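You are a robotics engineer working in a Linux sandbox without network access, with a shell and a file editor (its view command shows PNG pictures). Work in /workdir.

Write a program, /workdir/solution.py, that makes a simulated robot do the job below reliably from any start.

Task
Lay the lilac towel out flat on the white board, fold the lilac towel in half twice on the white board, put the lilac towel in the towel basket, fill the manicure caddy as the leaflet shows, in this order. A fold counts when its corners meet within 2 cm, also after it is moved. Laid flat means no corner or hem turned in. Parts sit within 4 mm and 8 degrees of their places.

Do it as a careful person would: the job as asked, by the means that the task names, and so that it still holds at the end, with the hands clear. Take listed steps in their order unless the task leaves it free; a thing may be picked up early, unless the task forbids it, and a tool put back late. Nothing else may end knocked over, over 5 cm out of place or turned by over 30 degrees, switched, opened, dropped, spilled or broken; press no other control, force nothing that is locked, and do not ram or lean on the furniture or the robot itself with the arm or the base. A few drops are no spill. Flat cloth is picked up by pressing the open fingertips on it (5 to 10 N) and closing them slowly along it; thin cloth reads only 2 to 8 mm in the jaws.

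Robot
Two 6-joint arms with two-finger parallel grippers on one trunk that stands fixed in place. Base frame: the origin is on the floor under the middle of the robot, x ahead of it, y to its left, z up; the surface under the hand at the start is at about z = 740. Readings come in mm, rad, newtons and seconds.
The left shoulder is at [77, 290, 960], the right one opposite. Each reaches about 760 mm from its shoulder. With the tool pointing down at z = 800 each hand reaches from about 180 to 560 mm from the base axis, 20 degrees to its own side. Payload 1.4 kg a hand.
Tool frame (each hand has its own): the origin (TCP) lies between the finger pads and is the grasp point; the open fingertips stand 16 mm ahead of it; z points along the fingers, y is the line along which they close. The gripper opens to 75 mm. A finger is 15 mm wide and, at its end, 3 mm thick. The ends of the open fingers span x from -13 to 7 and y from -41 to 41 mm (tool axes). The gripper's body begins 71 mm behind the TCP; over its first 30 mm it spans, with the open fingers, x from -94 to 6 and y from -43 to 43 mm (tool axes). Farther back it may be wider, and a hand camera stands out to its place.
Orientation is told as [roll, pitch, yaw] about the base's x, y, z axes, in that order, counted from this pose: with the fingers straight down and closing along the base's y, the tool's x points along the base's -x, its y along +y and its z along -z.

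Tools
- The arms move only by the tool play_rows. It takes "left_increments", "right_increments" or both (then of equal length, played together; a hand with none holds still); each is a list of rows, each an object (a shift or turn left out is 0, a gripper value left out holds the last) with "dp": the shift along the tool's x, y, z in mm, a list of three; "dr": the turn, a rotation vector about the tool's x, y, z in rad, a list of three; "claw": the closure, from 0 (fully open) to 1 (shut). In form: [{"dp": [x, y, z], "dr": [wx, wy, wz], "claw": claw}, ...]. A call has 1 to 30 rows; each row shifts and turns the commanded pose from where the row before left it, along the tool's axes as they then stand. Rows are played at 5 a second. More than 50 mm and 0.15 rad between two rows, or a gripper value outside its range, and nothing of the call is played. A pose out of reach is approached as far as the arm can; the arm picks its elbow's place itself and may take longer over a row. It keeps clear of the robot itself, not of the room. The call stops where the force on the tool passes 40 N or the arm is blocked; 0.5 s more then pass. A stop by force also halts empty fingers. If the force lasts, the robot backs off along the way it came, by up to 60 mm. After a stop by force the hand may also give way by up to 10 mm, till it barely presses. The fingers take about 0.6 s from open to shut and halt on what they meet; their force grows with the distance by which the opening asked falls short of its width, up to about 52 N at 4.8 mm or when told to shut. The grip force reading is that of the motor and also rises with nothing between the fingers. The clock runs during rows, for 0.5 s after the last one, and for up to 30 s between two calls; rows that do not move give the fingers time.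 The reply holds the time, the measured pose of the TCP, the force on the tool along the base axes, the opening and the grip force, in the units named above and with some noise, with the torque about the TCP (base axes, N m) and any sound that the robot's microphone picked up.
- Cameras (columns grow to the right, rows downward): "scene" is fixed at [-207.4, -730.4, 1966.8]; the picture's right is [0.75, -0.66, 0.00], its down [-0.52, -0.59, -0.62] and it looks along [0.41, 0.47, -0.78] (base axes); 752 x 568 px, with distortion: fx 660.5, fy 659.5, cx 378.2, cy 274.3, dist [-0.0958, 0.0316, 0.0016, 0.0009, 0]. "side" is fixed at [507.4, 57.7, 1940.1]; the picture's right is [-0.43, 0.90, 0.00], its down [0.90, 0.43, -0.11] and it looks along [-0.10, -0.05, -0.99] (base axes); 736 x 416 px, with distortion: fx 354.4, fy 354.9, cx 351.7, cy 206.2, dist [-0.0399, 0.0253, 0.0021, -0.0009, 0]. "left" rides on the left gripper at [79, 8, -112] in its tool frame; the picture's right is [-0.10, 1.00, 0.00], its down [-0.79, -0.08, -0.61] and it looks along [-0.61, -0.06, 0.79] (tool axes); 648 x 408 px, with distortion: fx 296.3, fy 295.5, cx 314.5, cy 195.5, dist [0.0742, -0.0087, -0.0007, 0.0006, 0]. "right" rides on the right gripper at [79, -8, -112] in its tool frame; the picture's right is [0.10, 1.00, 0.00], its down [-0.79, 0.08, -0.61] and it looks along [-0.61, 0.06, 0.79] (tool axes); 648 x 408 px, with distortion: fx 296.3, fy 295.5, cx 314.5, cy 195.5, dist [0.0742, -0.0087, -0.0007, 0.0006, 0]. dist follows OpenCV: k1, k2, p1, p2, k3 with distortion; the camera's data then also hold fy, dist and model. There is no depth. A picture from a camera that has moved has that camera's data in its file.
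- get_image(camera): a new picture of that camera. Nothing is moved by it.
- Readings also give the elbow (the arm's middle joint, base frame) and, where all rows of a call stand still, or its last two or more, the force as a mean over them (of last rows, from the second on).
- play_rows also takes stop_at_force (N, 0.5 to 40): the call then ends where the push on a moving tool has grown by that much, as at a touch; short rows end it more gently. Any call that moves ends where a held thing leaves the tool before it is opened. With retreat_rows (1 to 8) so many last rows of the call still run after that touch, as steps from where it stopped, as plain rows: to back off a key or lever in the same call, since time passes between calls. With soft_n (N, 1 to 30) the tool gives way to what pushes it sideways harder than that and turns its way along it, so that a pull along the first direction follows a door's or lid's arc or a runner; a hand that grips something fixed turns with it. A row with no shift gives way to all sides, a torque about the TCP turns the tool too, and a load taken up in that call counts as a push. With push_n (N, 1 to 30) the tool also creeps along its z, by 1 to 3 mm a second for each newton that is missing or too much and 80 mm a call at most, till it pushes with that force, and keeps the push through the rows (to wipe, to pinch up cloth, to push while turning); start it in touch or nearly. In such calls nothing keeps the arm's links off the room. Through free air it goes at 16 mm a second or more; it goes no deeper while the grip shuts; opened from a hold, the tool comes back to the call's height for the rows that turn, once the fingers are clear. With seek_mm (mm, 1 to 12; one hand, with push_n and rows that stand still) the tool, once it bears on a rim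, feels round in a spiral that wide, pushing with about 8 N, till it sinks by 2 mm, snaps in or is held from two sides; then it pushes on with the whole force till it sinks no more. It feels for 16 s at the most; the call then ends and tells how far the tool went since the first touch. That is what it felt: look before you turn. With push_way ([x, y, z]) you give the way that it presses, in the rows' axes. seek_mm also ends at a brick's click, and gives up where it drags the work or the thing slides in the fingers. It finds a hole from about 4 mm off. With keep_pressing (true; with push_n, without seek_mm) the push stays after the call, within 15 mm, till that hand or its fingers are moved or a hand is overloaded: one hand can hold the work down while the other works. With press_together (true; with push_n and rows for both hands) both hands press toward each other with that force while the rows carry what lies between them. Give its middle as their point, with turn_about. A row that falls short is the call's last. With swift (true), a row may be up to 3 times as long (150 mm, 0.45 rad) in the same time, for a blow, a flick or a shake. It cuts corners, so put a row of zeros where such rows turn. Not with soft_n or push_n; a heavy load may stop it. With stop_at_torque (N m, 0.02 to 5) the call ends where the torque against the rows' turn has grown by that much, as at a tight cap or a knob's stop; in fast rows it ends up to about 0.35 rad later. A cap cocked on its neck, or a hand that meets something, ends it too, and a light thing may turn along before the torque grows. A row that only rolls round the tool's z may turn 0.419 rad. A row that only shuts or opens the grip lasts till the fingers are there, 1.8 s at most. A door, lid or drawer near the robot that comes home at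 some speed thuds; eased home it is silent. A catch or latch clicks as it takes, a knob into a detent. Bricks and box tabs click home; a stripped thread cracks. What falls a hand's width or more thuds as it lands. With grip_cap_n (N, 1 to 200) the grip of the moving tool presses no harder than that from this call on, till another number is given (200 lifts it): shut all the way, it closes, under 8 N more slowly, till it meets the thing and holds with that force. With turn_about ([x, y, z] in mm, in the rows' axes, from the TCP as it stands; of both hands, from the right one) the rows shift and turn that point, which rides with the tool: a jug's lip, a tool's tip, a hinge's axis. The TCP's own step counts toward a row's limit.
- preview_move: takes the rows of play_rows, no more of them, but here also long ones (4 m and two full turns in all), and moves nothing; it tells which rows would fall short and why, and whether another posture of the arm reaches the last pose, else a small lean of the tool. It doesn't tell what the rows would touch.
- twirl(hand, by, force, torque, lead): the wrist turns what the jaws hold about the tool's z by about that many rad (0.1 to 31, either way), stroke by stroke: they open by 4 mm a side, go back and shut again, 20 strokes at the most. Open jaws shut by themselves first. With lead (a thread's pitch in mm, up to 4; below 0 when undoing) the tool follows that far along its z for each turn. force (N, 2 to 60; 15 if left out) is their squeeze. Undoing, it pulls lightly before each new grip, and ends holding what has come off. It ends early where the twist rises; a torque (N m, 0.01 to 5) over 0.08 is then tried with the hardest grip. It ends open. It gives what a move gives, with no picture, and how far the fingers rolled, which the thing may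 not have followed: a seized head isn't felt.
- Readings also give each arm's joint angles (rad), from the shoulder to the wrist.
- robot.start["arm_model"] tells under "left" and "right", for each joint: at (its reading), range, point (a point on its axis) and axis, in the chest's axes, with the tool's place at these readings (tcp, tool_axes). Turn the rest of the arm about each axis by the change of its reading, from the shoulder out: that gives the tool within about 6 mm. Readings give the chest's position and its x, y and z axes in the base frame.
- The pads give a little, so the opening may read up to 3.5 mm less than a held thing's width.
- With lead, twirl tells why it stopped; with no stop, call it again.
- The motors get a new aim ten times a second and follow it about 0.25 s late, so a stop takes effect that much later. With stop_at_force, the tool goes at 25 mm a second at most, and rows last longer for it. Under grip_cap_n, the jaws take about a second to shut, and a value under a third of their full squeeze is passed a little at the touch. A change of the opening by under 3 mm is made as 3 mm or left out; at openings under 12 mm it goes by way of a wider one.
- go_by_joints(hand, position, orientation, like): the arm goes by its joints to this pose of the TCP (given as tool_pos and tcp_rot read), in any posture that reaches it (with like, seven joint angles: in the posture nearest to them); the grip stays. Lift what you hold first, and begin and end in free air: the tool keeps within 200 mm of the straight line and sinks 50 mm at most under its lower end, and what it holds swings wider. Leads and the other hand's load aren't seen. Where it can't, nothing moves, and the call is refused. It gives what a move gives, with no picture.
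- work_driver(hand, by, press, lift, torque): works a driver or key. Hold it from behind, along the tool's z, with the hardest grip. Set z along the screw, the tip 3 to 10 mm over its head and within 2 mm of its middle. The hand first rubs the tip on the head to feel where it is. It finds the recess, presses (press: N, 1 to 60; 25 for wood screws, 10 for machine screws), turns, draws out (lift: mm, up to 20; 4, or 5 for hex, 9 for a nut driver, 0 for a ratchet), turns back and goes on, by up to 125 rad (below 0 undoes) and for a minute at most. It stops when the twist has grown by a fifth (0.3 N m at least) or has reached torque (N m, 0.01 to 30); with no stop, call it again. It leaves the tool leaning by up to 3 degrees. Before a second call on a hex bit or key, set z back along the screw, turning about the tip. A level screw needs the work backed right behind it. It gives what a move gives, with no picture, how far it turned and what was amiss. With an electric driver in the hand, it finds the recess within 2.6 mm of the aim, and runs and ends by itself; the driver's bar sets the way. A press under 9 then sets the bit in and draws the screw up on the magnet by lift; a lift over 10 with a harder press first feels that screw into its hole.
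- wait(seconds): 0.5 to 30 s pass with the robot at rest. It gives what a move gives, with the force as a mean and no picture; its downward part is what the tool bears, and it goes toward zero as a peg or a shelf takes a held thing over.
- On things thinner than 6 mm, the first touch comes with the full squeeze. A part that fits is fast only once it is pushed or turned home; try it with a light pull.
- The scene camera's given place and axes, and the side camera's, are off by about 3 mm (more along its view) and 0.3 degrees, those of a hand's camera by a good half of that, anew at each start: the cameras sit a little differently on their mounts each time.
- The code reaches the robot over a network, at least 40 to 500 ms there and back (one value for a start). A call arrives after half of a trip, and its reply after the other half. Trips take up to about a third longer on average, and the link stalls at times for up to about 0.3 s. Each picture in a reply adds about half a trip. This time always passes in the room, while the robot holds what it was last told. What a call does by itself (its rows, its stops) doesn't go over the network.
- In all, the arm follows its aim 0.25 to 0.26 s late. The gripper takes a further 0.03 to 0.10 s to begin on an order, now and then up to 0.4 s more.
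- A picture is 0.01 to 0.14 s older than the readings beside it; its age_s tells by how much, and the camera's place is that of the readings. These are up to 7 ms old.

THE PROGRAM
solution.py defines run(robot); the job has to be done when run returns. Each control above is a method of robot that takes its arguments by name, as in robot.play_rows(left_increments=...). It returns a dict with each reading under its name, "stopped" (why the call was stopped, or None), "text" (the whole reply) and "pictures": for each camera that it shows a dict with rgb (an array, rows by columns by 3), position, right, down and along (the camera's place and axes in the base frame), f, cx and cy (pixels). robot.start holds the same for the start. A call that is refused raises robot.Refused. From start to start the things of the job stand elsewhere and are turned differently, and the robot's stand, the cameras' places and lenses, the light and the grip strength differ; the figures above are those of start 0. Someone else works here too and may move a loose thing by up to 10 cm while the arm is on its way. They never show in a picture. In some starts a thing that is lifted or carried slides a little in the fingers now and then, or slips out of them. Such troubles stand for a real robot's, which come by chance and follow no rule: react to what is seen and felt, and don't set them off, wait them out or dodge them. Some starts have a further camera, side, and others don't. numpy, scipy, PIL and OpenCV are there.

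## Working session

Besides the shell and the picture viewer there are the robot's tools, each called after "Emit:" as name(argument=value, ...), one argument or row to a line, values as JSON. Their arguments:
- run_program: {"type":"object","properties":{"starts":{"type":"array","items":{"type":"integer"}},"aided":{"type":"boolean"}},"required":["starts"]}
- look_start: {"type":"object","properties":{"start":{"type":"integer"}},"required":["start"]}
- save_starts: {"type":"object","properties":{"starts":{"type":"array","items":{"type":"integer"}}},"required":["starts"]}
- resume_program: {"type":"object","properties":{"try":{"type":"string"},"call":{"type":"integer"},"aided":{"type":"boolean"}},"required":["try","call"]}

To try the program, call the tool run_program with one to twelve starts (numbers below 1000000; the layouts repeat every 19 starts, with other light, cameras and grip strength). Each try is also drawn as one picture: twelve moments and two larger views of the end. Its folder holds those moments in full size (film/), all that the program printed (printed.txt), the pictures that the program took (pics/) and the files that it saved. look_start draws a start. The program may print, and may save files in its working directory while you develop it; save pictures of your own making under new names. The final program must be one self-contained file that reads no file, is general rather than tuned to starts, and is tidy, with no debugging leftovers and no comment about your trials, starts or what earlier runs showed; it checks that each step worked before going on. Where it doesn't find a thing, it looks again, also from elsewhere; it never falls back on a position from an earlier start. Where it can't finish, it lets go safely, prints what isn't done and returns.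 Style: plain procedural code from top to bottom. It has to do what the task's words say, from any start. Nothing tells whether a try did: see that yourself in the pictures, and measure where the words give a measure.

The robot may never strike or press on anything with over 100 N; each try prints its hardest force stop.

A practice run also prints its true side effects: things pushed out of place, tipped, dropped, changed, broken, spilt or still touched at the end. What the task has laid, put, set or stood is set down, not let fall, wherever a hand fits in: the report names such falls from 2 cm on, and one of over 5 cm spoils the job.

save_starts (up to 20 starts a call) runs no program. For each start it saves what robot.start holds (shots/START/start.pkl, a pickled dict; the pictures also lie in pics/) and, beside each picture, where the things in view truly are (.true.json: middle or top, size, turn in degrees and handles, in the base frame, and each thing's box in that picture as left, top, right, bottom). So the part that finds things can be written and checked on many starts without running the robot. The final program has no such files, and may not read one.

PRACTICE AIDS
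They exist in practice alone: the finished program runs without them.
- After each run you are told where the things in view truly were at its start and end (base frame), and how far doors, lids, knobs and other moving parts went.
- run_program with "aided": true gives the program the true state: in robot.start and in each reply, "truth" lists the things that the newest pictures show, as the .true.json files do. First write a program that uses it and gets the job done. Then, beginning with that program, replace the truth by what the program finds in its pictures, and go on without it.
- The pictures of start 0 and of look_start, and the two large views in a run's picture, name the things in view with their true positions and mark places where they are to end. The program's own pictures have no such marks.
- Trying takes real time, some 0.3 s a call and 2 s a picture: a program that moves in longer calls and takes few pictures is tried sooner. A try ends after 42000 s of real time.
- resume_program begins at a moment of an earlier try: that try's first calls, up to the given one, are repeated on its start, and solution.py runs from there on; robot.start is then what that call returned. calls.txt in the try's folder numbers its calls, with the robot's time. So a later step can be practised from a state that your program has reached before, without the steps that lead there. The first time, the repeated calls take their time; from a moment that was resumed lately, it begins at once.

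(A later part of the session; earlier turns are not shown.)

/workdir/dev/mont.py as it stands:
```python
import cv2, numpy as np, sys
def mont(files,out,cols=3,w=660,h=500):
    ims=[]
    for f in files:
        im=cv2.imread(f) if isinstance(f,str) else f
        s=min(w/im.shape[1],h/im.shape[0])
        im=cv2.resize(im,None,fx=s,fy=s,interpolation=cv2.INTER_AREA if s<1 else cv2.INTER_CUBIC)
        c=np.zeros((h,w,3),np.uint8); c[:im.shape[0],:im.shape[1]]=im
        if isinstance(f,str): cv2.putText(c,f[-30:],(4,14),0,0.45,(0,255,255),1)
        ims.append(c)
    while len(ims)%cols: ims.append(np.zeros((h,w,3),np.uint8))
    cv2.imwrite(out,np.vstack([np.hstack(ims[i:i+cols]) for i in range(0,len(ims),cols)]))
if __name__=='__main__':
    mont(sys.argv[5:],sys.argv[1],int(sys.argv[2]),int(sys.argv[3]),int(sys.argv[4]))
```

View /workdir/v/m1.png

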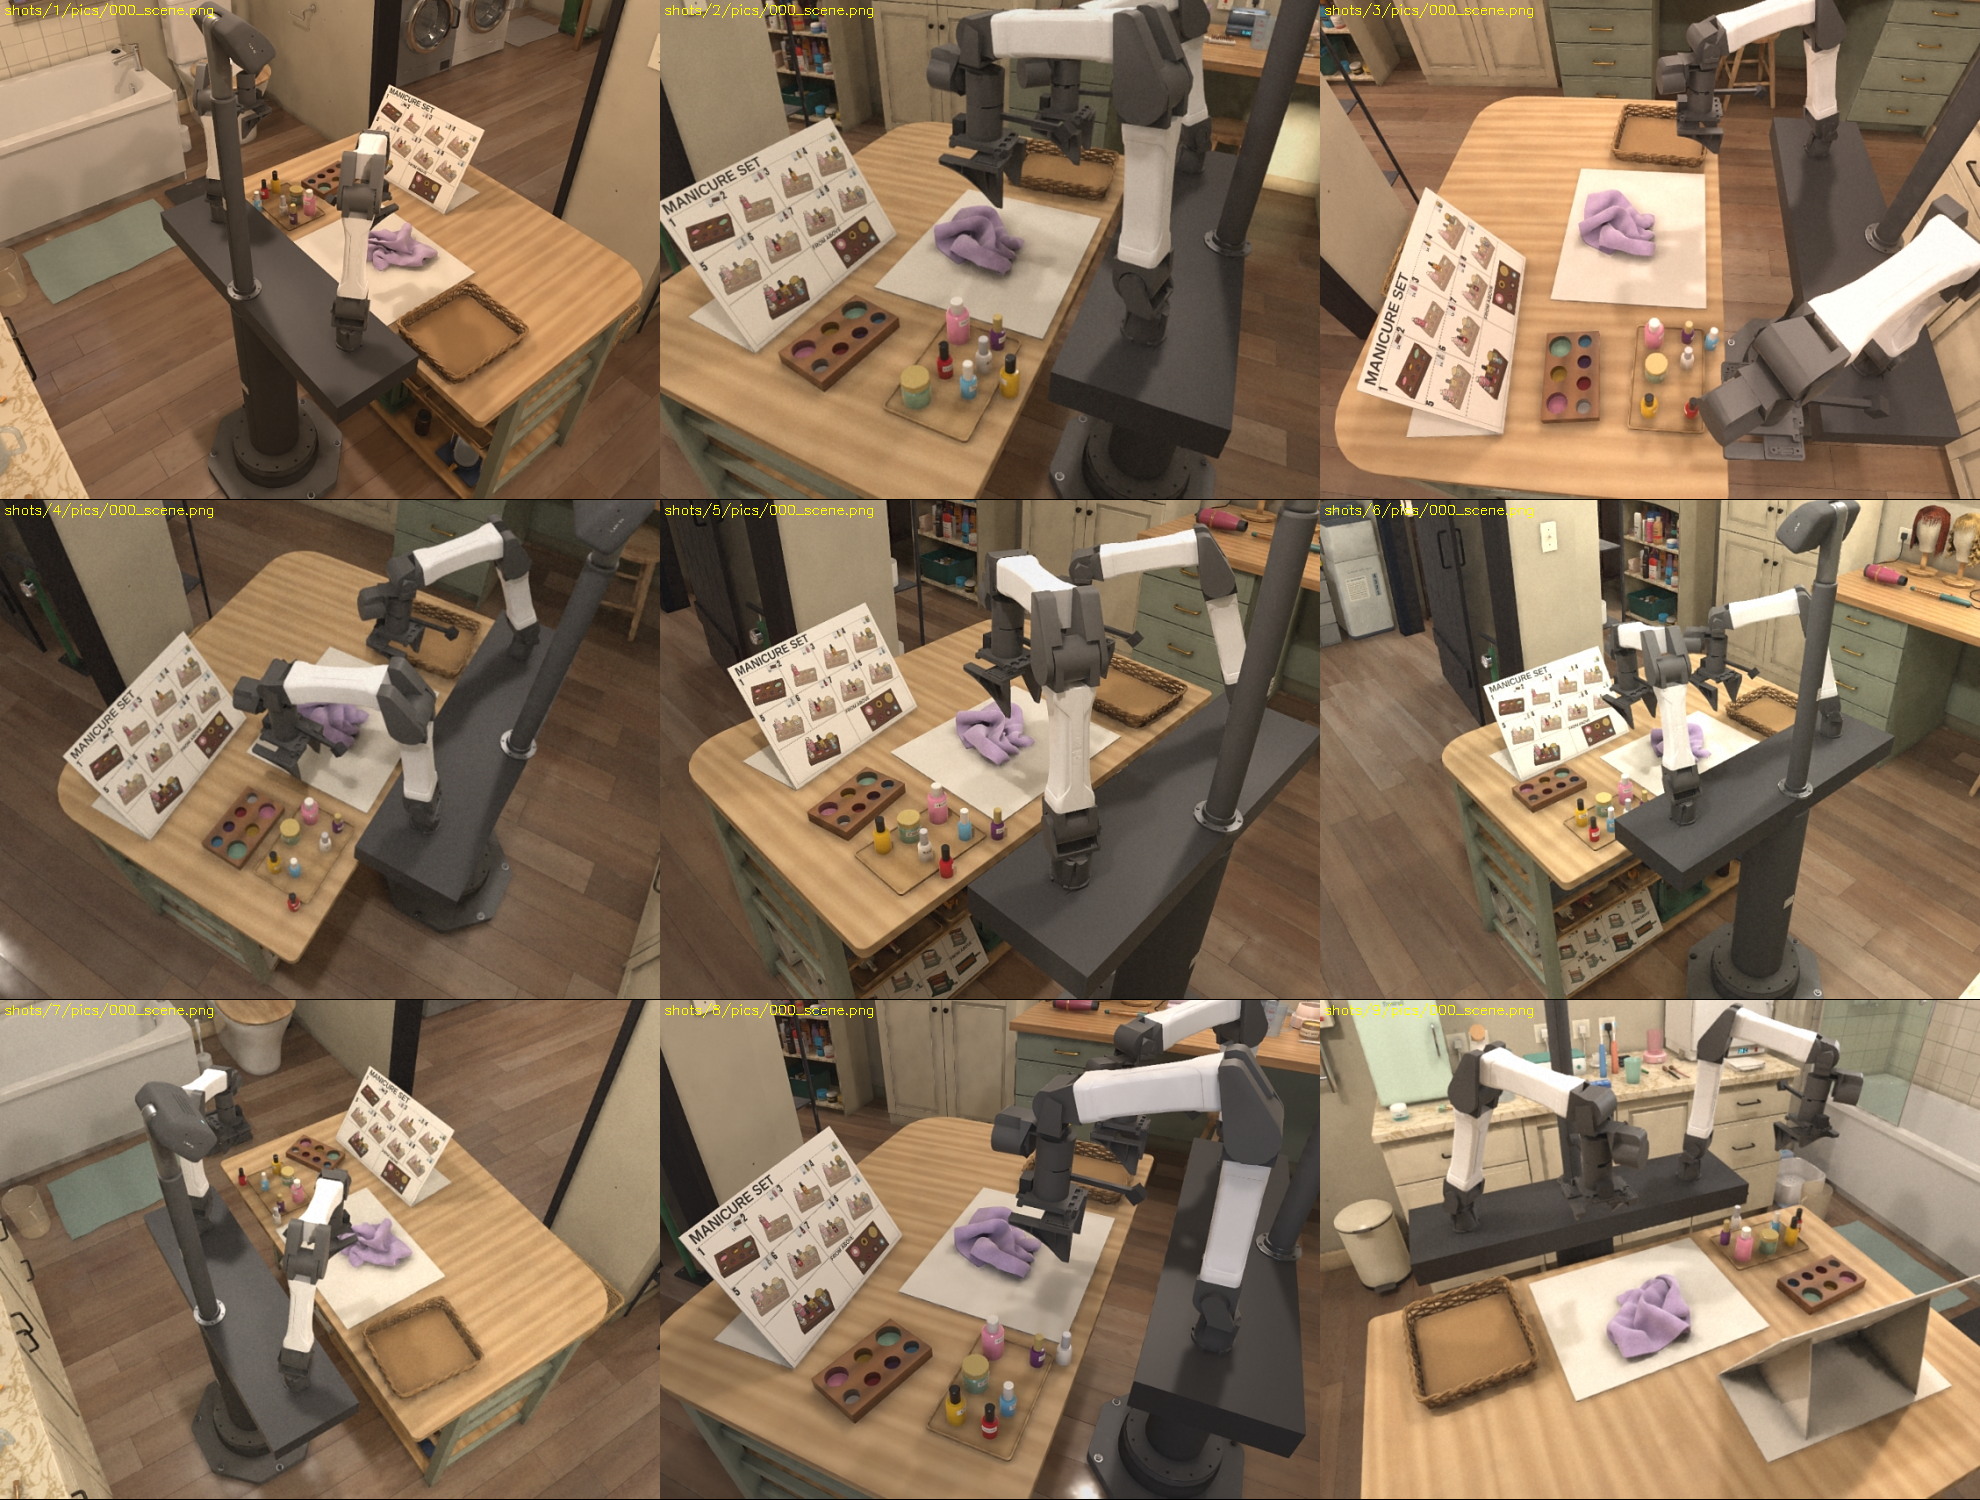

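View /workdir/v/m2.png

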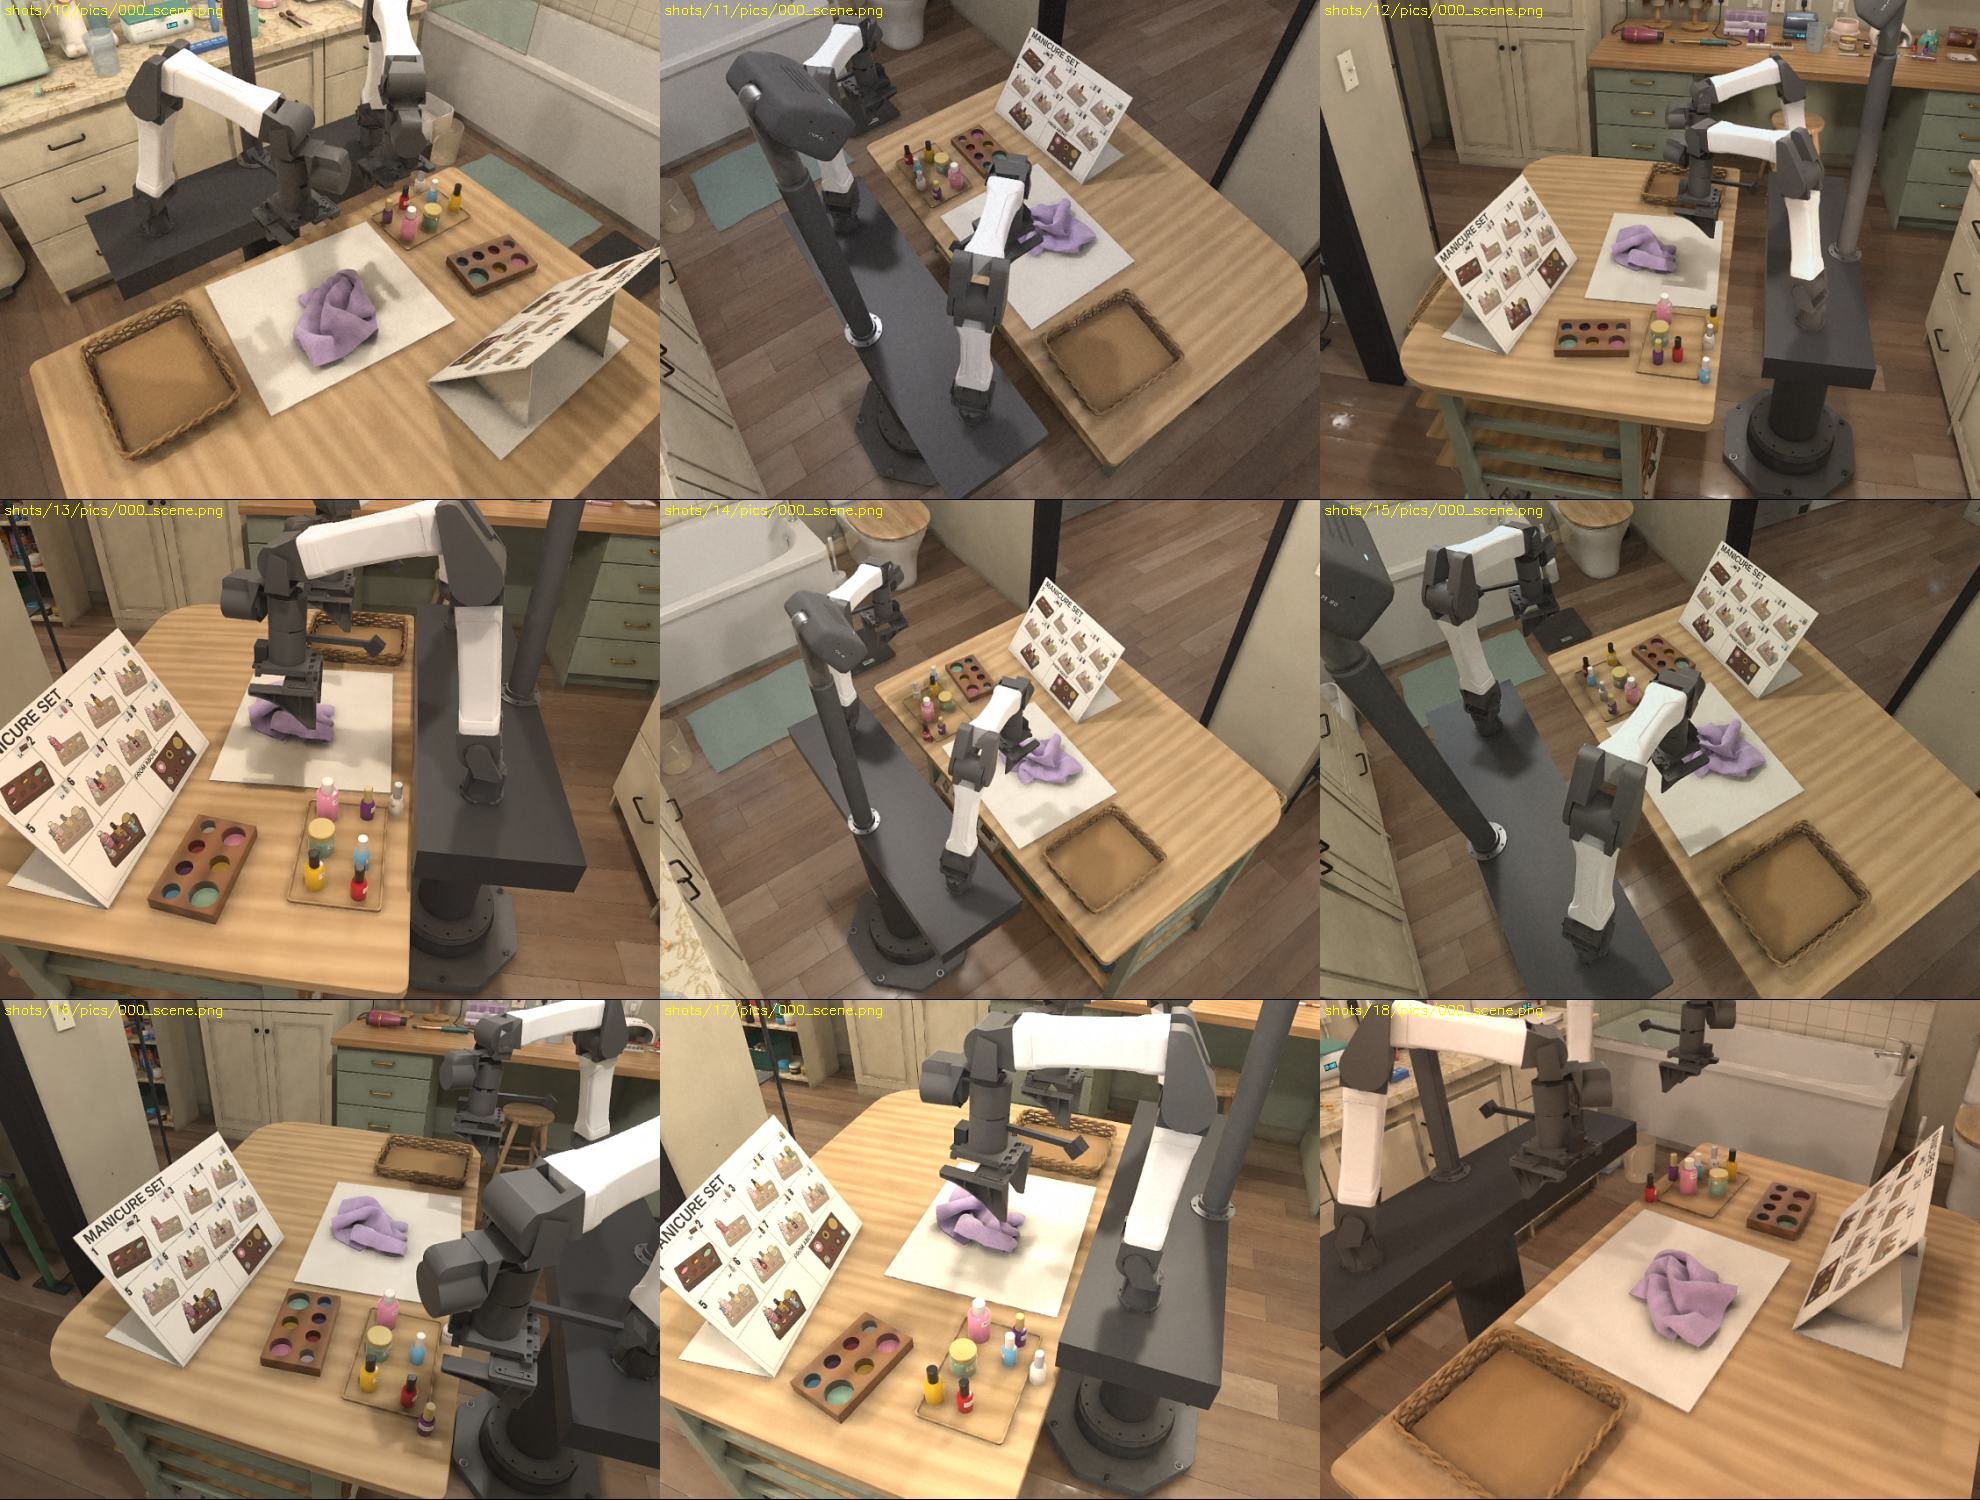

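```bash
cd /workdir; python3 -c "
import cv2,numpy as np
a=cv2.imread('shots/17/pics/000_scene.png')[120:530,0:480]
cv2.imwrite('v/z1.png',cv2.resize(a,None,fx=3.4,fy=3.4,interpolation=cv2.INTER_CUBIC))
"
python3 dev/mont.py v/m1.png 3 648 408 shots/{1,2,4,6,8,9,13,15,17}/pics/000_right.png
```

```text
(no output)
```

View /workdir/v/z1.png

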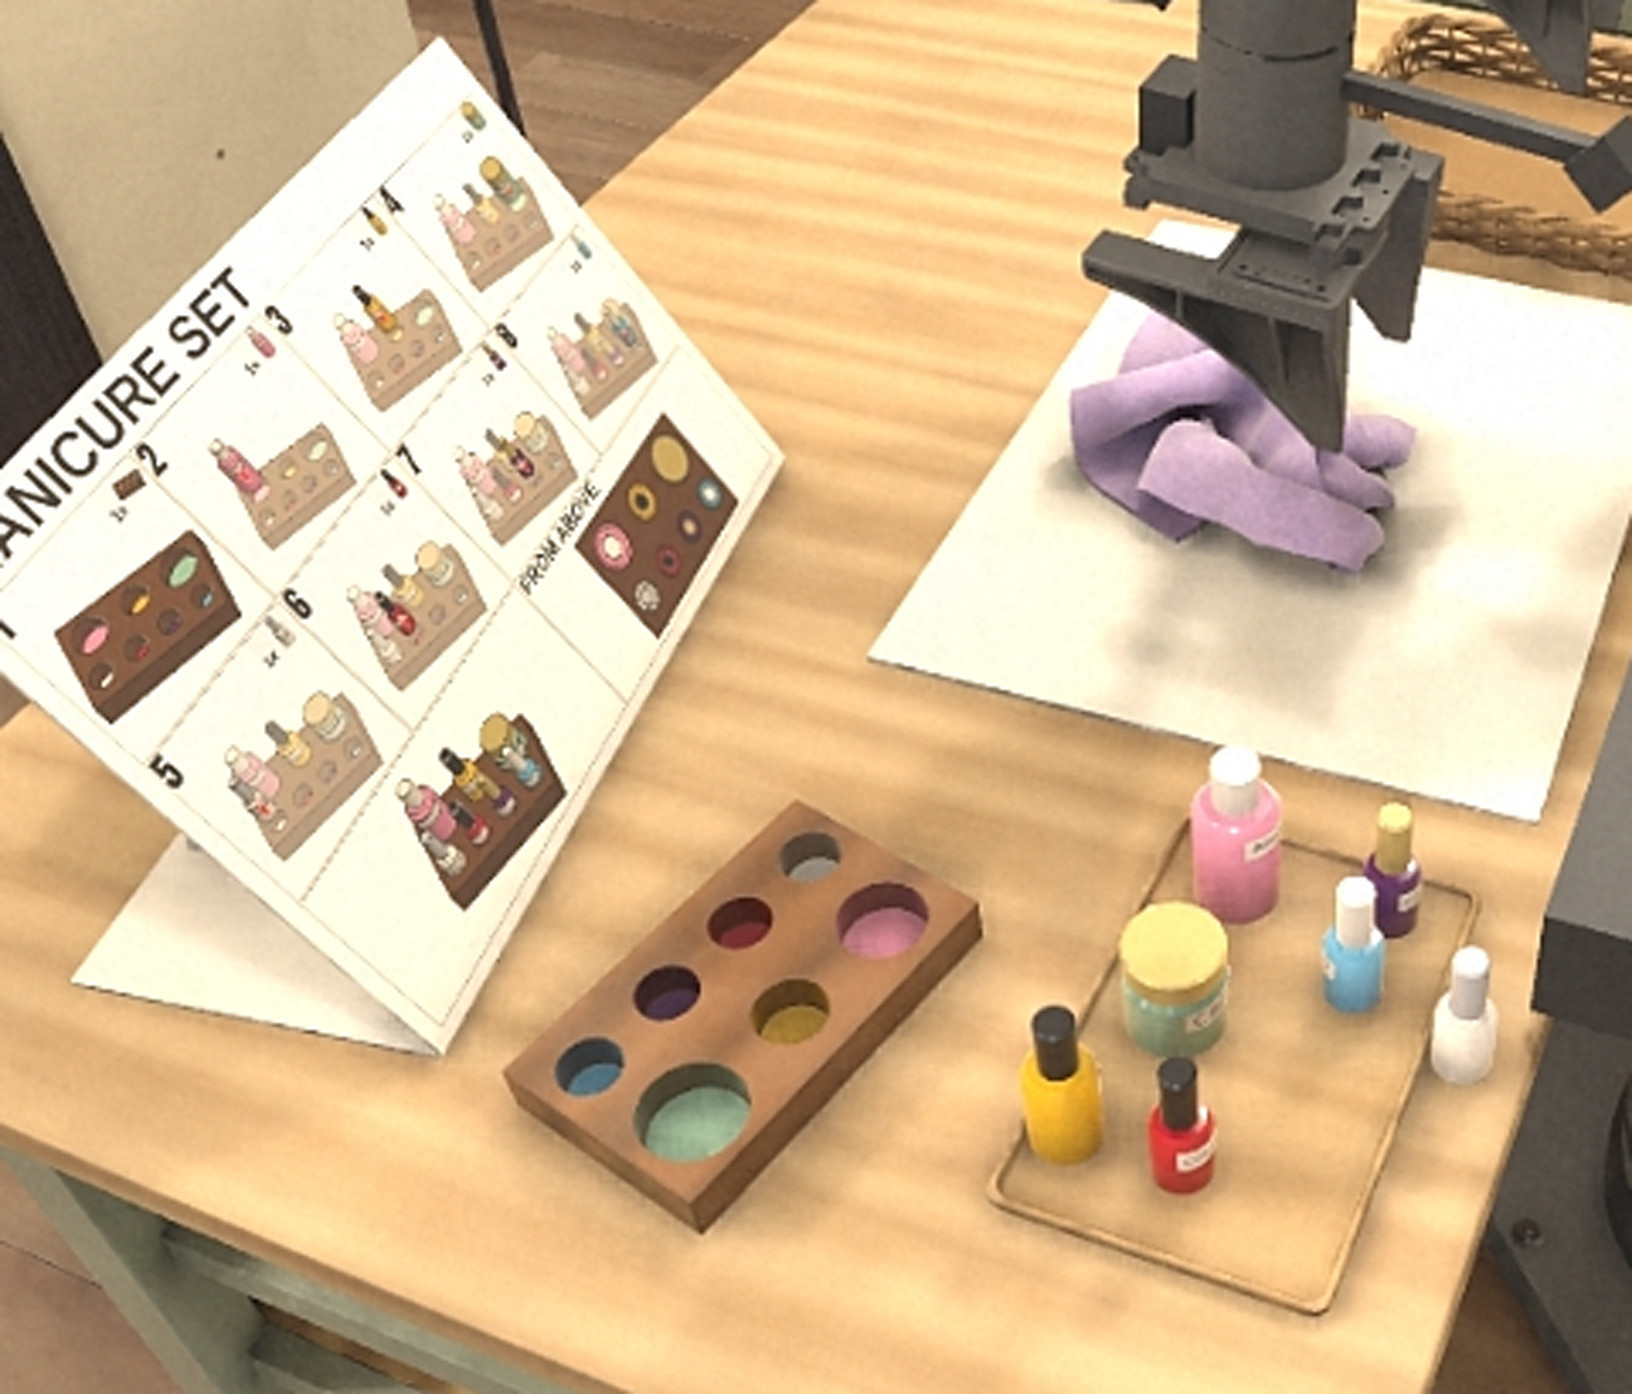

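View /workdir/v/m1.png

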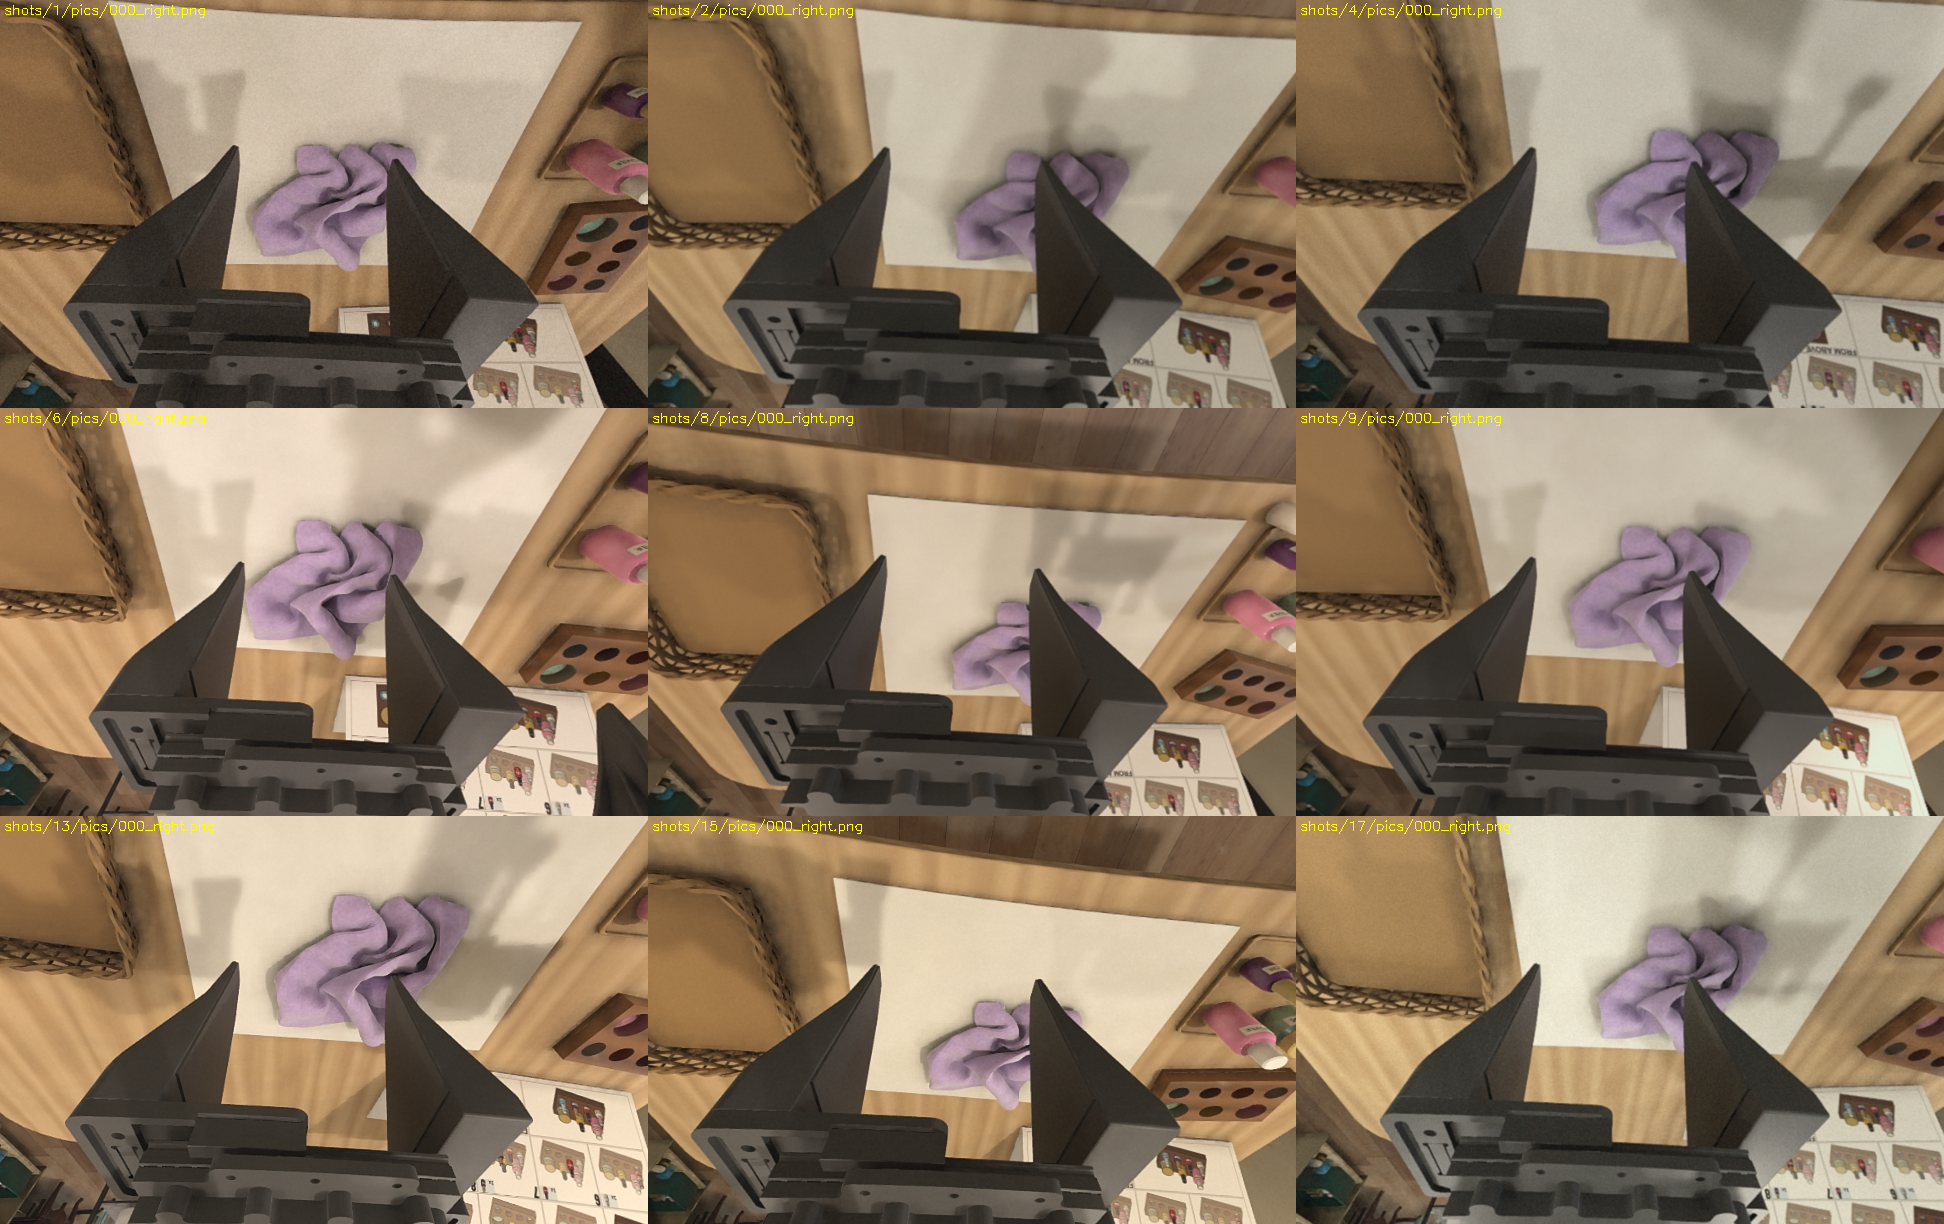

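```bash
cd /workdir; cat > solution.py <<'E'
import time, os, pickle
import numpy as np
from scipy.spatial.transform import Rotation as Rot
R0=np.diag([-1.,1,-1])
def pose(r,h):
    return np.array(r[h+'_tool_pos']), Rot.from_euler('xyz',r[h+'_tcp_rot']).as_matrix()@R0
def ori(yaw=0,pitch=0):
    return Rot.from_euler('z',yaw).as_matrix()@Rot.from_euler('y',-pitch).as_matrix()@R0
LOG=[]
def run(robot):
    print([a for a in dir(robot) if not a.startswith('__')], os.getcwd(), os.listdir('.'))
    cmd={h:pose(robot.start,h) for h in ('left','right')}
    def show(tag,r,t0):
        LOG.append((tag,r,dict(cmd)))
        print(tag,'t',r['t'],'real %.1f'%(time.time()-t0),r['stopped'],list(r.get('pictures',{})))
        for h in ('left','right'):
            p,R=pose(r,h)
            print('   ',h,'cmd',np.round(cmd[h][0],1),'err',np.round(p-cmd[h][0],1),np.round(np.degrees(Rot.from_matrix(R@cmd[h][1].T).as_rotvec()),2),'F',r[h+'_force'])
    def go(tag,n,claw=None,**tg):
        kw={}
        for h,(p,R) in tg.items():
            p0,Ra=cmd[h]; p=np.array(p,float)
            w=Rot.from_matrix(Ra.T@R).as_rotvec()/n
            rows=[];Rc=Ra
            for i in range(n):
                row={'dp':(Rc.T@(p-p0)/n).tolist(),'dr':w.tolist()}
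                if claw is not None: row['claw']=claw
                rows.append(row); Rc=Rc@Rot.from_rotvec(w).as_matrix()
            kw[h+'_increments']=rows; cmd[h]=(p,R)
        t0=time.time(); r=robot.play_rows(**kw); show(tag,r,t0); return r
    def pic(c):
        t0=time.time(); r=robot.get_image(camera=c); show('pic '+c,r,t0); return r
    r=go('zero',2,left=cmd['left'],right=cmd['right']); print(r['text']); print(r.keys())
    r=go('zero',2,left=cmd['left'],right=cmd['right'])
    r=go('away',10,left=((330,330,1020),ori(0,-0.3)),right=((330,-330,1020),ori(0,-0.3)))
    r=pic('scene'); print(r['text']); print(r.keys())
    pic('side'); pic('left'); pic('right')
    r=go('zero',2,left=cmd['left'],right=cmd['right'])
    r=go('over',10,left=((500,300,900),ori(0,-0.0)),right=((450,-60,920),ori(0.5,-0.4)))
    pic('left'); pic('right'); pic('scene')
    r=go('leaf',10,left=((560,250,960),ori(0,0.6)),right=((450,-60,920),ori(0.5,-0.4)))
    pic('left')
    for d in [(2,0,0),(2,0,0),(2,0,0),(-2,0,0),(-2,0,0),(-2,0,0),(0,2,0),(0,2,0),(0,2,0),(0,-2,0),(0,-2,0),(0,-2,0),(0,0,-3),(0,0,-3),(0,0,3),(0,0,3)]:
        go('small %s'%(d,),1,right=(cmd['right'][0]+d,cmd['right'][1]))
    t0=time.time(); r=robot.wait(seconds=3); show('wait',r,t0)
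    r=robot.preview_move(right_increments=[{'dp':[-300,0,0]}]); print(r)
    pickle.dump(LOG,open('log.pkl','wb'))
E
```

```text
(no output)
```

Emit:
run_program(
  starts=[0],
  aided=true,
)

```text
start 0: the program crashed; ended at 4 s after 4 calls; force stops 0; side effects: none; picture: runs/002_start0/film.png
truly, at the start (base frame, mm): lilac towel middle [522.0, -68.0, 763.0], its own corners [[450.0, 14.0, 748.0], [434.0, -114.0, 748.0], [596.0, -112.0, 748.0], [537.0, 18.0, 748.0]], 31% lying open; white board top [480.0, -68.0, 744.0], turned -91.0 degrees; towel basket top [441.0, -447.0, 745.0], turned -94.0 degrees; manicure caddy middle [568.0, 299.0, 753.0], turned -86.0 degrees; base coat bottle middle [343.0, 276.0, 780.0], turned -90.0 degrees; red lacquer bottle middle [323.0, 384.0, 780.0], turned 168.0 degrees; plum lacquer bottle middle [291.0, 256.0, 776.0], turned -20.0 degrees; top coat bottle middle [390.0, 433.0, 776.0], turned 117.0 degrees; remover bottle middle [414.0, 230.0, 789.0], turned -90.0 degrees; cuticle oil bottle middle [397.0, 367.0, 785.0], turned 113.0 degrees; hand cream pot middle [414.0, 305.0, 771.0], turned -90.0 degrees; white board middle [480.0, -68.0, 742.0], turned -91.0 degrees; bottle tray middle [380.0, 305.0, 744.0], turned -90.0 degrees; towel basket middle [441.0, -447.0, 762.0], turned -94.0 degrees
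truly, at the end (base frame, mm): lilac towel middle [522.0, -68.0, 763.0], its own corners [[450.0, 14.0, 748.0], [434.0, -114.0, 748.0], [596.0, -112.0, 748.0], [537.0, 18.0, 748.0]], 31% lying open; white board top [480.0, -68.0, 744.0], turned -91.0 degrees; towel basket top [441.0, -447.0, 745.0], turned -94.0 degrees; manicure caddy middle [568.0, 299.0, 753.0], turned -86.0 degrees; base coat bottle middle [343.0, 276.0, 780.0], turned -90.0 degrees; red lacquer bottle middle [323.0, 384.0, 780.0], turned 168.0 degrees; plum lacquer bottle middle [291.0, 256.0, 776.0], turned -20.0 degrees; top coat bottle middle [390.0, 433.0, 776.0], turned 117.0 degrees; remover bottle middle [414.0, 230.0, 789.0], turned -90.0 degrees; cuticle oil bottle middle [397.0, 367.0, 785.0], turned 113.0 degrees; hand cream pot middle [414.0, 305.0, 771.0], turned -90.0 degrees; bottle tray middle [380.0, 305.0, 744.0], turned -90.0 degrees; white board middle [480.0, -68.0, 742.0], turned -91.0 degrees; towel basket middle [441.0, -447.0, 762.0], turned -94.0 degrees
left_tcp_rot: [-0.016, 0.0, -0.006]
left_force: [0.3, 0.1, 0.4]
left_mean force: [-0.26, 0.19, -0.04]
left_torque: [0.02, -0.03, 0.01]
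left_grip_width: 75.0
left_grip_force: 0.1
left_joint angles: [0.522, 0.243, 0.0, 1.422, 1.468, 1.557, 0.517]
left_elbow: [132.1, 257.9, 1216.0]
right_tool_pos: [306.9, -130.5, 963.4]
right_tcp_rot: [0.016, -0.002, 0.0]
right_force: [-0.4, -0.6, -1.0]
right_mean force: [0.08, -0.04, -0.07]
right_torque: [0.05, 0.04, 0.01]
right_grip_width: 75.0
right_grip_force: 0.0
right_joint angles: [0.522, 0.239, 0.0, 1.623, 1.271, 1.559, 0.522]
right_elbow: [131.1, -259.0, 1217.0]
left joints allow a turn about the tool's z of: [2.618, -1.571]
right joints allow a turn about the tool's z of: [1.571, -2.618]
chest position: [-0.1, 0.1, 960.0]
chest axes: [[1.0, 0.0, 0.0], [0.0, 1.0, 0.0], [0.0, 0.0, 1.0]]
dict_keys(['stopped', 'text', 't', 'left_tool_pos', 'left_tcp_rot', 'left_force', 'left_mean force', 'left_torque', 'left_grip_width', 'left_grip_force', 'left_joint angles', 'left_elbow', 'right_tool_pos', 'right_tcp_rot', 'right_force', 'right_mean force', 'right_torque', 'right_grip_width', 'right_grip_force', 'right_joint angles', 'right_elbow', "left joints allow a turn about the tool's z of", "right joints allow a turn about the tool's z of", 'chest position', 'chest axes', 'truth', 'pictures'])
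zero t 2.2 real 1.6 None []
    left cmd [ 305.1  131.1 1012.7] err [-0.1  0.1  0. ] [-0.   -0.    0.06] F [0.7, -0.2, -0.6]
    right cmd [ 306.9 -130.6  963.4] err [0.  0.1 0. ] [0. 0. 0.] F [-0.2, -0.3, 0.2]
away t 3.7 real 2.7 None []
    left cmd [ 330.  330. 1020.] err [ -15.1 -139.3   -8.9] [ -0.53 -13.06  -0.13] F [0.5, -0.9, 0.6]
    right cmd [ 330. -330. 1020.] err [-14.6 120.1 -35. ] [-1.000e-02 -1.129e+01 -6.000e-02] F [-0.9, 0.4, 0.6]
Traceback (most recent call last):
  File "solution.py", line 36, in run
    r=pic('scene'); print(r['text']); print(r.keys())
  File "solution.py", line 32, in pic
    t0=time.time(); r=robot.get_image(camera=c); show('pic '+c,r,t0); return r
                                                 ~~~~^^^^^^^^^^^^^^^
  File "solution.py", line 15, in show
    print(tag,'t',r['t'],'real %.1f'%(time.time()-t0),r['stopped'],list(r.get('pictures',{})))
                  ~^^^^^
KeyError: 't'
```

```bash
cd /workdir; ls -R runs/002_start0 | head -40; head -c 1500 runs/002_start0/printed.txt; cat runs/002_start0/calls.txt
```

```text
runs/002_start0:
calls.txt
film
film.png
pics
printed.txt
solution.py

runs/002_start0/film:
00_0s.png
01_0s.png
02_0s.png
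03_4s.png
04_4s.png
05_4s.png
06_4s.png
07_4s.png
08_4s.png
09_4s.png
10_4s.png
11_4s.png

runs/002_start0/pics:
000_left.json
000_left.png
000_right.json
000_right.png
000_scene.json
000_scene.png
000_side.json
000_side.png
004_scene.json
004_scene.png
['Refused', '_answer', '_n', 'start'] /workdir/runs/002_start0 ['.link', 'solution.py', 'printed.txt', 'pics']
zero t 1.1 real 1.7 None []
    left cmd [ 305.1  131.1 1012.7] err [-0.1  0.1  0. ] [-0.   -0.    0.06] F [0.3, 0.1, 0.4]
    right cmd [ 306.9 -130.6  963.4] err [0.  0.1 0. ] [0. 0. 0.] F [-0.4, -0.6, -1.0]
t: 1.1
left_tool_pos: [305.0, 131.2, 1012.7]
left_tcp_rot: [-0.016, 0.0, -0.006]
left_force: [0.3, 0.1, 0.4]
left_mean force: [-0.26, 0.19, -0.04]
left_torque: [0.02, -0.03, 0.01]
left_grip_width: 75.0
left_grip_force: 0.1
left_joint angles: [0.522, 0.243, 0.0, 1.422, 1.468, 1.557, 0.517]
left_elbow: [132.1, 257.9, 1216.0]
right_tool_pos: [306.9, -130.5, 963.4]
right_tcp_rot: [0.016, -0.002, 0.0]
right_force: [-0.4, -0.6, -1.0]
right_mean force: [0.08, -0.04, -0.07]
right_torque: [0.05, 0.04, 0.01]
right_grip_width: 75.0
right_grip_force: 0.0
right_joint angles: [0.522, 0.239, 0.0, 1.623, 1.271, 1.559, 0.522]
right_elbow: [131.1, -259.0, 1217.0]
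left joints allow a turn about the tool's z of: [2.618, -1.571]
right joints allow a turn about the tool's z of: [1.571, -2.618]
chest position: [-0.1, 0.1, 960.0]
chest axes: [[1.0, 0.0, 0.0], [0.0, 1.0, 0.0], [0.0, 0.0, 1.0]]
dict_keys(['stopped', 'text', 't', 'left_tool_pos', 'left_tcp_rot', 'left_force', 'left_mean force', 'left_torque', 'left_grip_width', 'left_grip_force', 'left_joint angles', 'left_elbow', 'right_tool_pos', 'right_tcp_rot', 'right_force', 'right_mean force', 'right_torque', 'right_grip_width', 'r1 1.1 s play_rows
2 2.2 s play_rows
3 3.7 s play_rows
4 3.9 s get_image
```

```bash
cd /workdir; cat > dev/kin.py <<'E'
import numpy as np, cv2
from scipy.spatial.transform import Rotation as Rot
R0=np.diag([-1.,1,-1])
J=[0,1,3,4,5,6]
def rv(w): return cv2.Rodrigues(np.asarray(w,float))[0]
def logr(R): return Rot.from_matrix(R).as_rotvec()
def pose(r,h):
    return np.array(r[h+'_tool_pos']), Rot.from_euler('xyz',r[h+'_tcp_rot']).as_matrix()@R0
def ori(yaw=0,pitch=0,roll=0):
    return rv([0,0,yaw])@rv([0,-pitch,0])@rv([roll,0,0])@R0
def load_arm(start,h):
    m=start['arm_model'][h]; c=np.array(start['chest position'])
    ax=np.array(m['axis'])[J]; ax/=np.linalg.norm(ax,axis=1)[:,None]
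    u,_,vt=np.linalg.svd(np.array(m['tool_axes']).T)
    return dict(at=np.array(m['at'])[J],rng=np.array(m['range'])[J],pt=np.array(m['point'])[J]+c,ax=ax,tcp=np.array(m['tcp'])+c,R=u@vt)
def fk(a,q):
    R=np.eye(3);t=np.zeros(3);P=[];A=[]
    for i in range(6):
        P.append(R@a['pt'][i]+t);A.append(R@a['ax'][i])
        Ri=rv(a['ax'][i]*(q[i]-a['at'][i]))
        t=t+R@(a['pt'][i]-Ri@a['pt'][i]);R=R@Ri
    return R@a['tcp']+t,R@a['R'],np.array(P),np.array(A)
def ik(a,p,R,q=None):
    if q is None:
        q=np.array([0,1.2,1.2,0.9,1.57,0.]); b=a['pt'][0]
        q[0]=a['ax'][0][2]*np.arctan2(p[1]-b[1],p[0]-b[0])
    q=np.array(q,float)
    for it in range(40):
        pc,Rc,P,A=fk(a,q)
        e=np.r_[p-pc,200*cv2.Rodrigues(R@Rc.T)[0].ravel()]
        if np.linalg.norm(e)<0.05: break
        Jm=np.c_[np.cross(A,pc-P),200*A].T
        d=np.linalg.solve(Jm.T@Jm+20*np.eye(6),Jm.T@e)
        q=np.clip(q+d/max(1,np.abs(d).max()/0.5),a['rng'][:,0],a['rng'][:,1])
    return q,np.linalg.norm(e)
E
cat > dev/t1.py <<'E'
import sys,pickle; sys.path.insert(0,'/workdir/dev')
from kin import *
s=pickle.load(open('shots/0/start.pkl','rb')); s1=pickle.load(open('shots/1/start.pkl','rb'))
for h in ('left','right'):
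    a=load_arm(s,h)
    p,R,P,A=fk(a,np.array(s1[h+'_joint angles'])[J]); print(p,pose(s1,h)[0],np.degrees(logr(R@pose(s1,h)[1].T)))
a=load_arm(s,'left')
p,R,P,A=fk(a,[0,0,0,0,np.pi/2,0]); print(np.round(P,1),np.round(A,2),p,np.round(R,2))
for pitch in (-0.5,-0.25,0,0.25,0.5,0.8,1.2,1.57):
    print('pitch',pitch)
    for z in (760,810,900,1000,1100,1200):
        ok=[r for r in range(60,800,10) if ik(a,np.array([60+r,300,z]),ori(0,pitch))[1]<0.5]
        print('   z',z,(min(ok),max(ok),len(ok)) if ok else None,end=';')
    print()
E
time python3 dev/t1.py
```

```text
[ 242.00240557  488.36658693 1005.93168636] [ 241.7  488.3 1006.3] [-0.08371992 -0.0429393  -0.11459133]
[266.69256527 -64.23836283 964.06866883] [267.  -64.5 964.1] [ 0.02853922  0.04699987 -0.06014879]
[[  59.9  300.1  919.1]
 [  79.9  300.1  960. ]
 [  79.9  300.1 1224. ]
 [  20.   300.1 1469. ]
 [ -19.5  300.2 1543. ]
 [  19.9  300.1 1578.3]] [[ 0.  0. -1.]
 [ 0.  1.  0.]
 [ 0.  1. -0.]
 [ 0.  1.  0.]
 [-1.  0.  0.]
 [-0. -0. -1.]] [  63.97975741  300.16781745 1709.27985618] [[ 1.  0.  0.]
 [-0.  1.  0.]
 [-0. -0.  1.]]
pitch -0.5
   z 760 (60, 360, 31);   z 810 (60, 340, 29);   z 900 (60, 270, 22);   z 1000 None;   z 1100 None;   z 1200 None;
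pitch -0.25
   z 760 (60, 430, 38);   z 810 (60, 420, 37);   z 900 (60, 360, 31);   z 1000 None;   z 1100 None;   z 1200 None;
pitch 0
   z 760 (60, 490, 44);   z 810 (60, 480, 43);   z 900 (60, 450, 40);   z 1000 (100, 350, 26);   z 1100 None;   z 1200 None;
pitch 0.25
   z 760 (110, 550, 45);   z 810 (60, 540, 49);   z 900 (60, 510, 46);   z 1000 (70, 460, 40);   z 1100 None;   z 1200 None;
pitch 0.5
   z 760 (180, 610, 44);   z 810 (120, 600, 49);   z 900 (60, 580, 53);   z 1000 (60, 530, 48);   z 1100 (130, 450, 33);   z 1200 None;
pitch 0.8
   z 760 (250, 670, 43);   z 810 (240, 670, 44);   z 900 (120, 650, 54);   z 1000 (60, 620, 57);   z 1100 (70, 550, 49);   z 1200 (160, 430, 28);
pitch 1.2
   z 760 (400, 730, 34);   z 810 (340, 740, 41);   z 900 (280, 740, 47);   z 1000 (160, 710, 56);   z 1100 (60, 660, 61);   z 1200 (60, 590, 54);
pitch 1.57
   z 760 (580, 750, 18);   z 810 (560, 760, 21);   z 900 (470, 770, 31);   z 1000 (240, 760, 52);   z 1100 (180, 740, 57);   z 1200 (60, 690, 64);
real	0m19.383s
user	0m15.113s
sys	0m0.155s
```

```bash
cd /workdir; cat > dev/exp.py <<'E'
import time, os, pickle
from kin import *
class X:
    def __init__(s,robot):
        s.robot=robot; s.LOG=[]; s.last=robot.start
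        s.cmd={h:pose(robot.start,h) for h in ('left','right')}
        s.arm={h:load_arm(robot.start,h) for h in ('left','right')} if 'arm_model' in robot.start else None
        s.truth=robot.start.get('truth')
    def show(s,tag,r,t0,hands=('left','right')):
        s.last=r
        s.LOG.append((tag,r,dict(s.cmd)))
        print(tag,'t',r['t'],'real %.1f'%(time.time()-t0),r['stopped'],[l for l in r['text'].split('\n') if not l.startswith(('left','right','chest','t:'))])
        for h in hands:
            p,R=pose(r,h)
            print('   ',h,'cmd',np.round(s.cmd[h][0],1),'err',np.round(p-s.cmd[h][0],1),np.round(np.degrees(logr(R@s.cmd[h][1].T)),2),'F',r[h+'_force'],'w',r[h+'_grip_width'],r[h+'_grip_force'])
    def go(s,tag,n=None,claw=None,hold=0,opt={},speed=30,**tg):
        kw=dict(opt)
        if n is None:
            n=max(1,int(np.ceil(max(max(np.linalg.norm(np.array(p)-s.cmd[h][0])/speed,np.linalg.norm(logr(s.cmd[h][1].T@R))/0.13) for h,(p,R) in tg.items()))))
        for h,(p,R) in tg.items():
            p0,Ra=s.cmd[h]; p=np.array(p,float)
            w=logr(Ra.T@R)/n
            rows=[];Rc=Ra
            for i in range(n):
                row={'dp':(Rc.T@(p-p0)/n).tolist(),'dr':w.tolist()}
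                if claw is not None: row['claw']=claw
                rows.append(row); Rc=Rc@rv(w)
            kw[h+'_increments']=rows+[{}]*hold; s.cmd[h]=(p,R)
        t0=time.time(); r=s.robot.play_rows(**kw); s.show(tag,r,t0,list(tg)); return r
    def pic(s,c):
        t0=time.time(); r=s.robot.get_image(camera=c); print('pic',c,'real %.1f'%(time.time()-t0)); s.LOG.append(('pic '+c,r,dict(s.cmd),s.last)); return r
    def save(s): pickle.dump(s.LOG,open('log.pkl','wb'))
E
cat > solution.py <<'E'
import sys; sys.path.insert(0,'/workdir/dev')
from exp import *
def run(robot):
    x=X(robot); go=x.go; pic=x.pic; cmd=x.cmd
    try:
        r=go('away',left=((300,380,1000),ori(0,0.2)),right=((300,-380,1000),ori(0,0.2)))
        r=pic('scene'); print(r['text']); print(r.keys()); print(r['truth'])
        pic('side'); pic('left'); pic('right')
        r=go('zero',2,left=cmd['left'],right=cmd['right'])
        r=go('zero',2,left=cmd['left'],right=cmd['right'])
        r=go('over',left=((480,300,880),ori(0,-0.0)),right=((400,-100,900),ori(0.5,-0.1)))
        pic('left'); pic('right'); pic('scene')
        r=go('leaf',left=((600,250,930),ori(0,0.6)))
        pic('left')
        for d in [(2,0,0)]*4+[(-2,0,0)]*4+[(0,2,0)]*4+[(0,-2,0)]*4+[(0,0,-3)]*3+[(0,0,3)]*3:
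            go('small %s'%(d,),1,right=(cmd['right'][0]+d,cmd['right'][1]))
        t0=time.time(); r=robot.wait(seconds=3); x.show('wait',r,t0)
        r=robot.preview_move(right_increments=[{'dp':[-300,0,0]}]); print(r)
        r=go('too far',right=((700,-100,900),ori(0.5,-0.1))); print(r['text'])
        r=go('zero',2,right=cmd['right'])
    finally: x.save()
E
```

```text
(no output)
```

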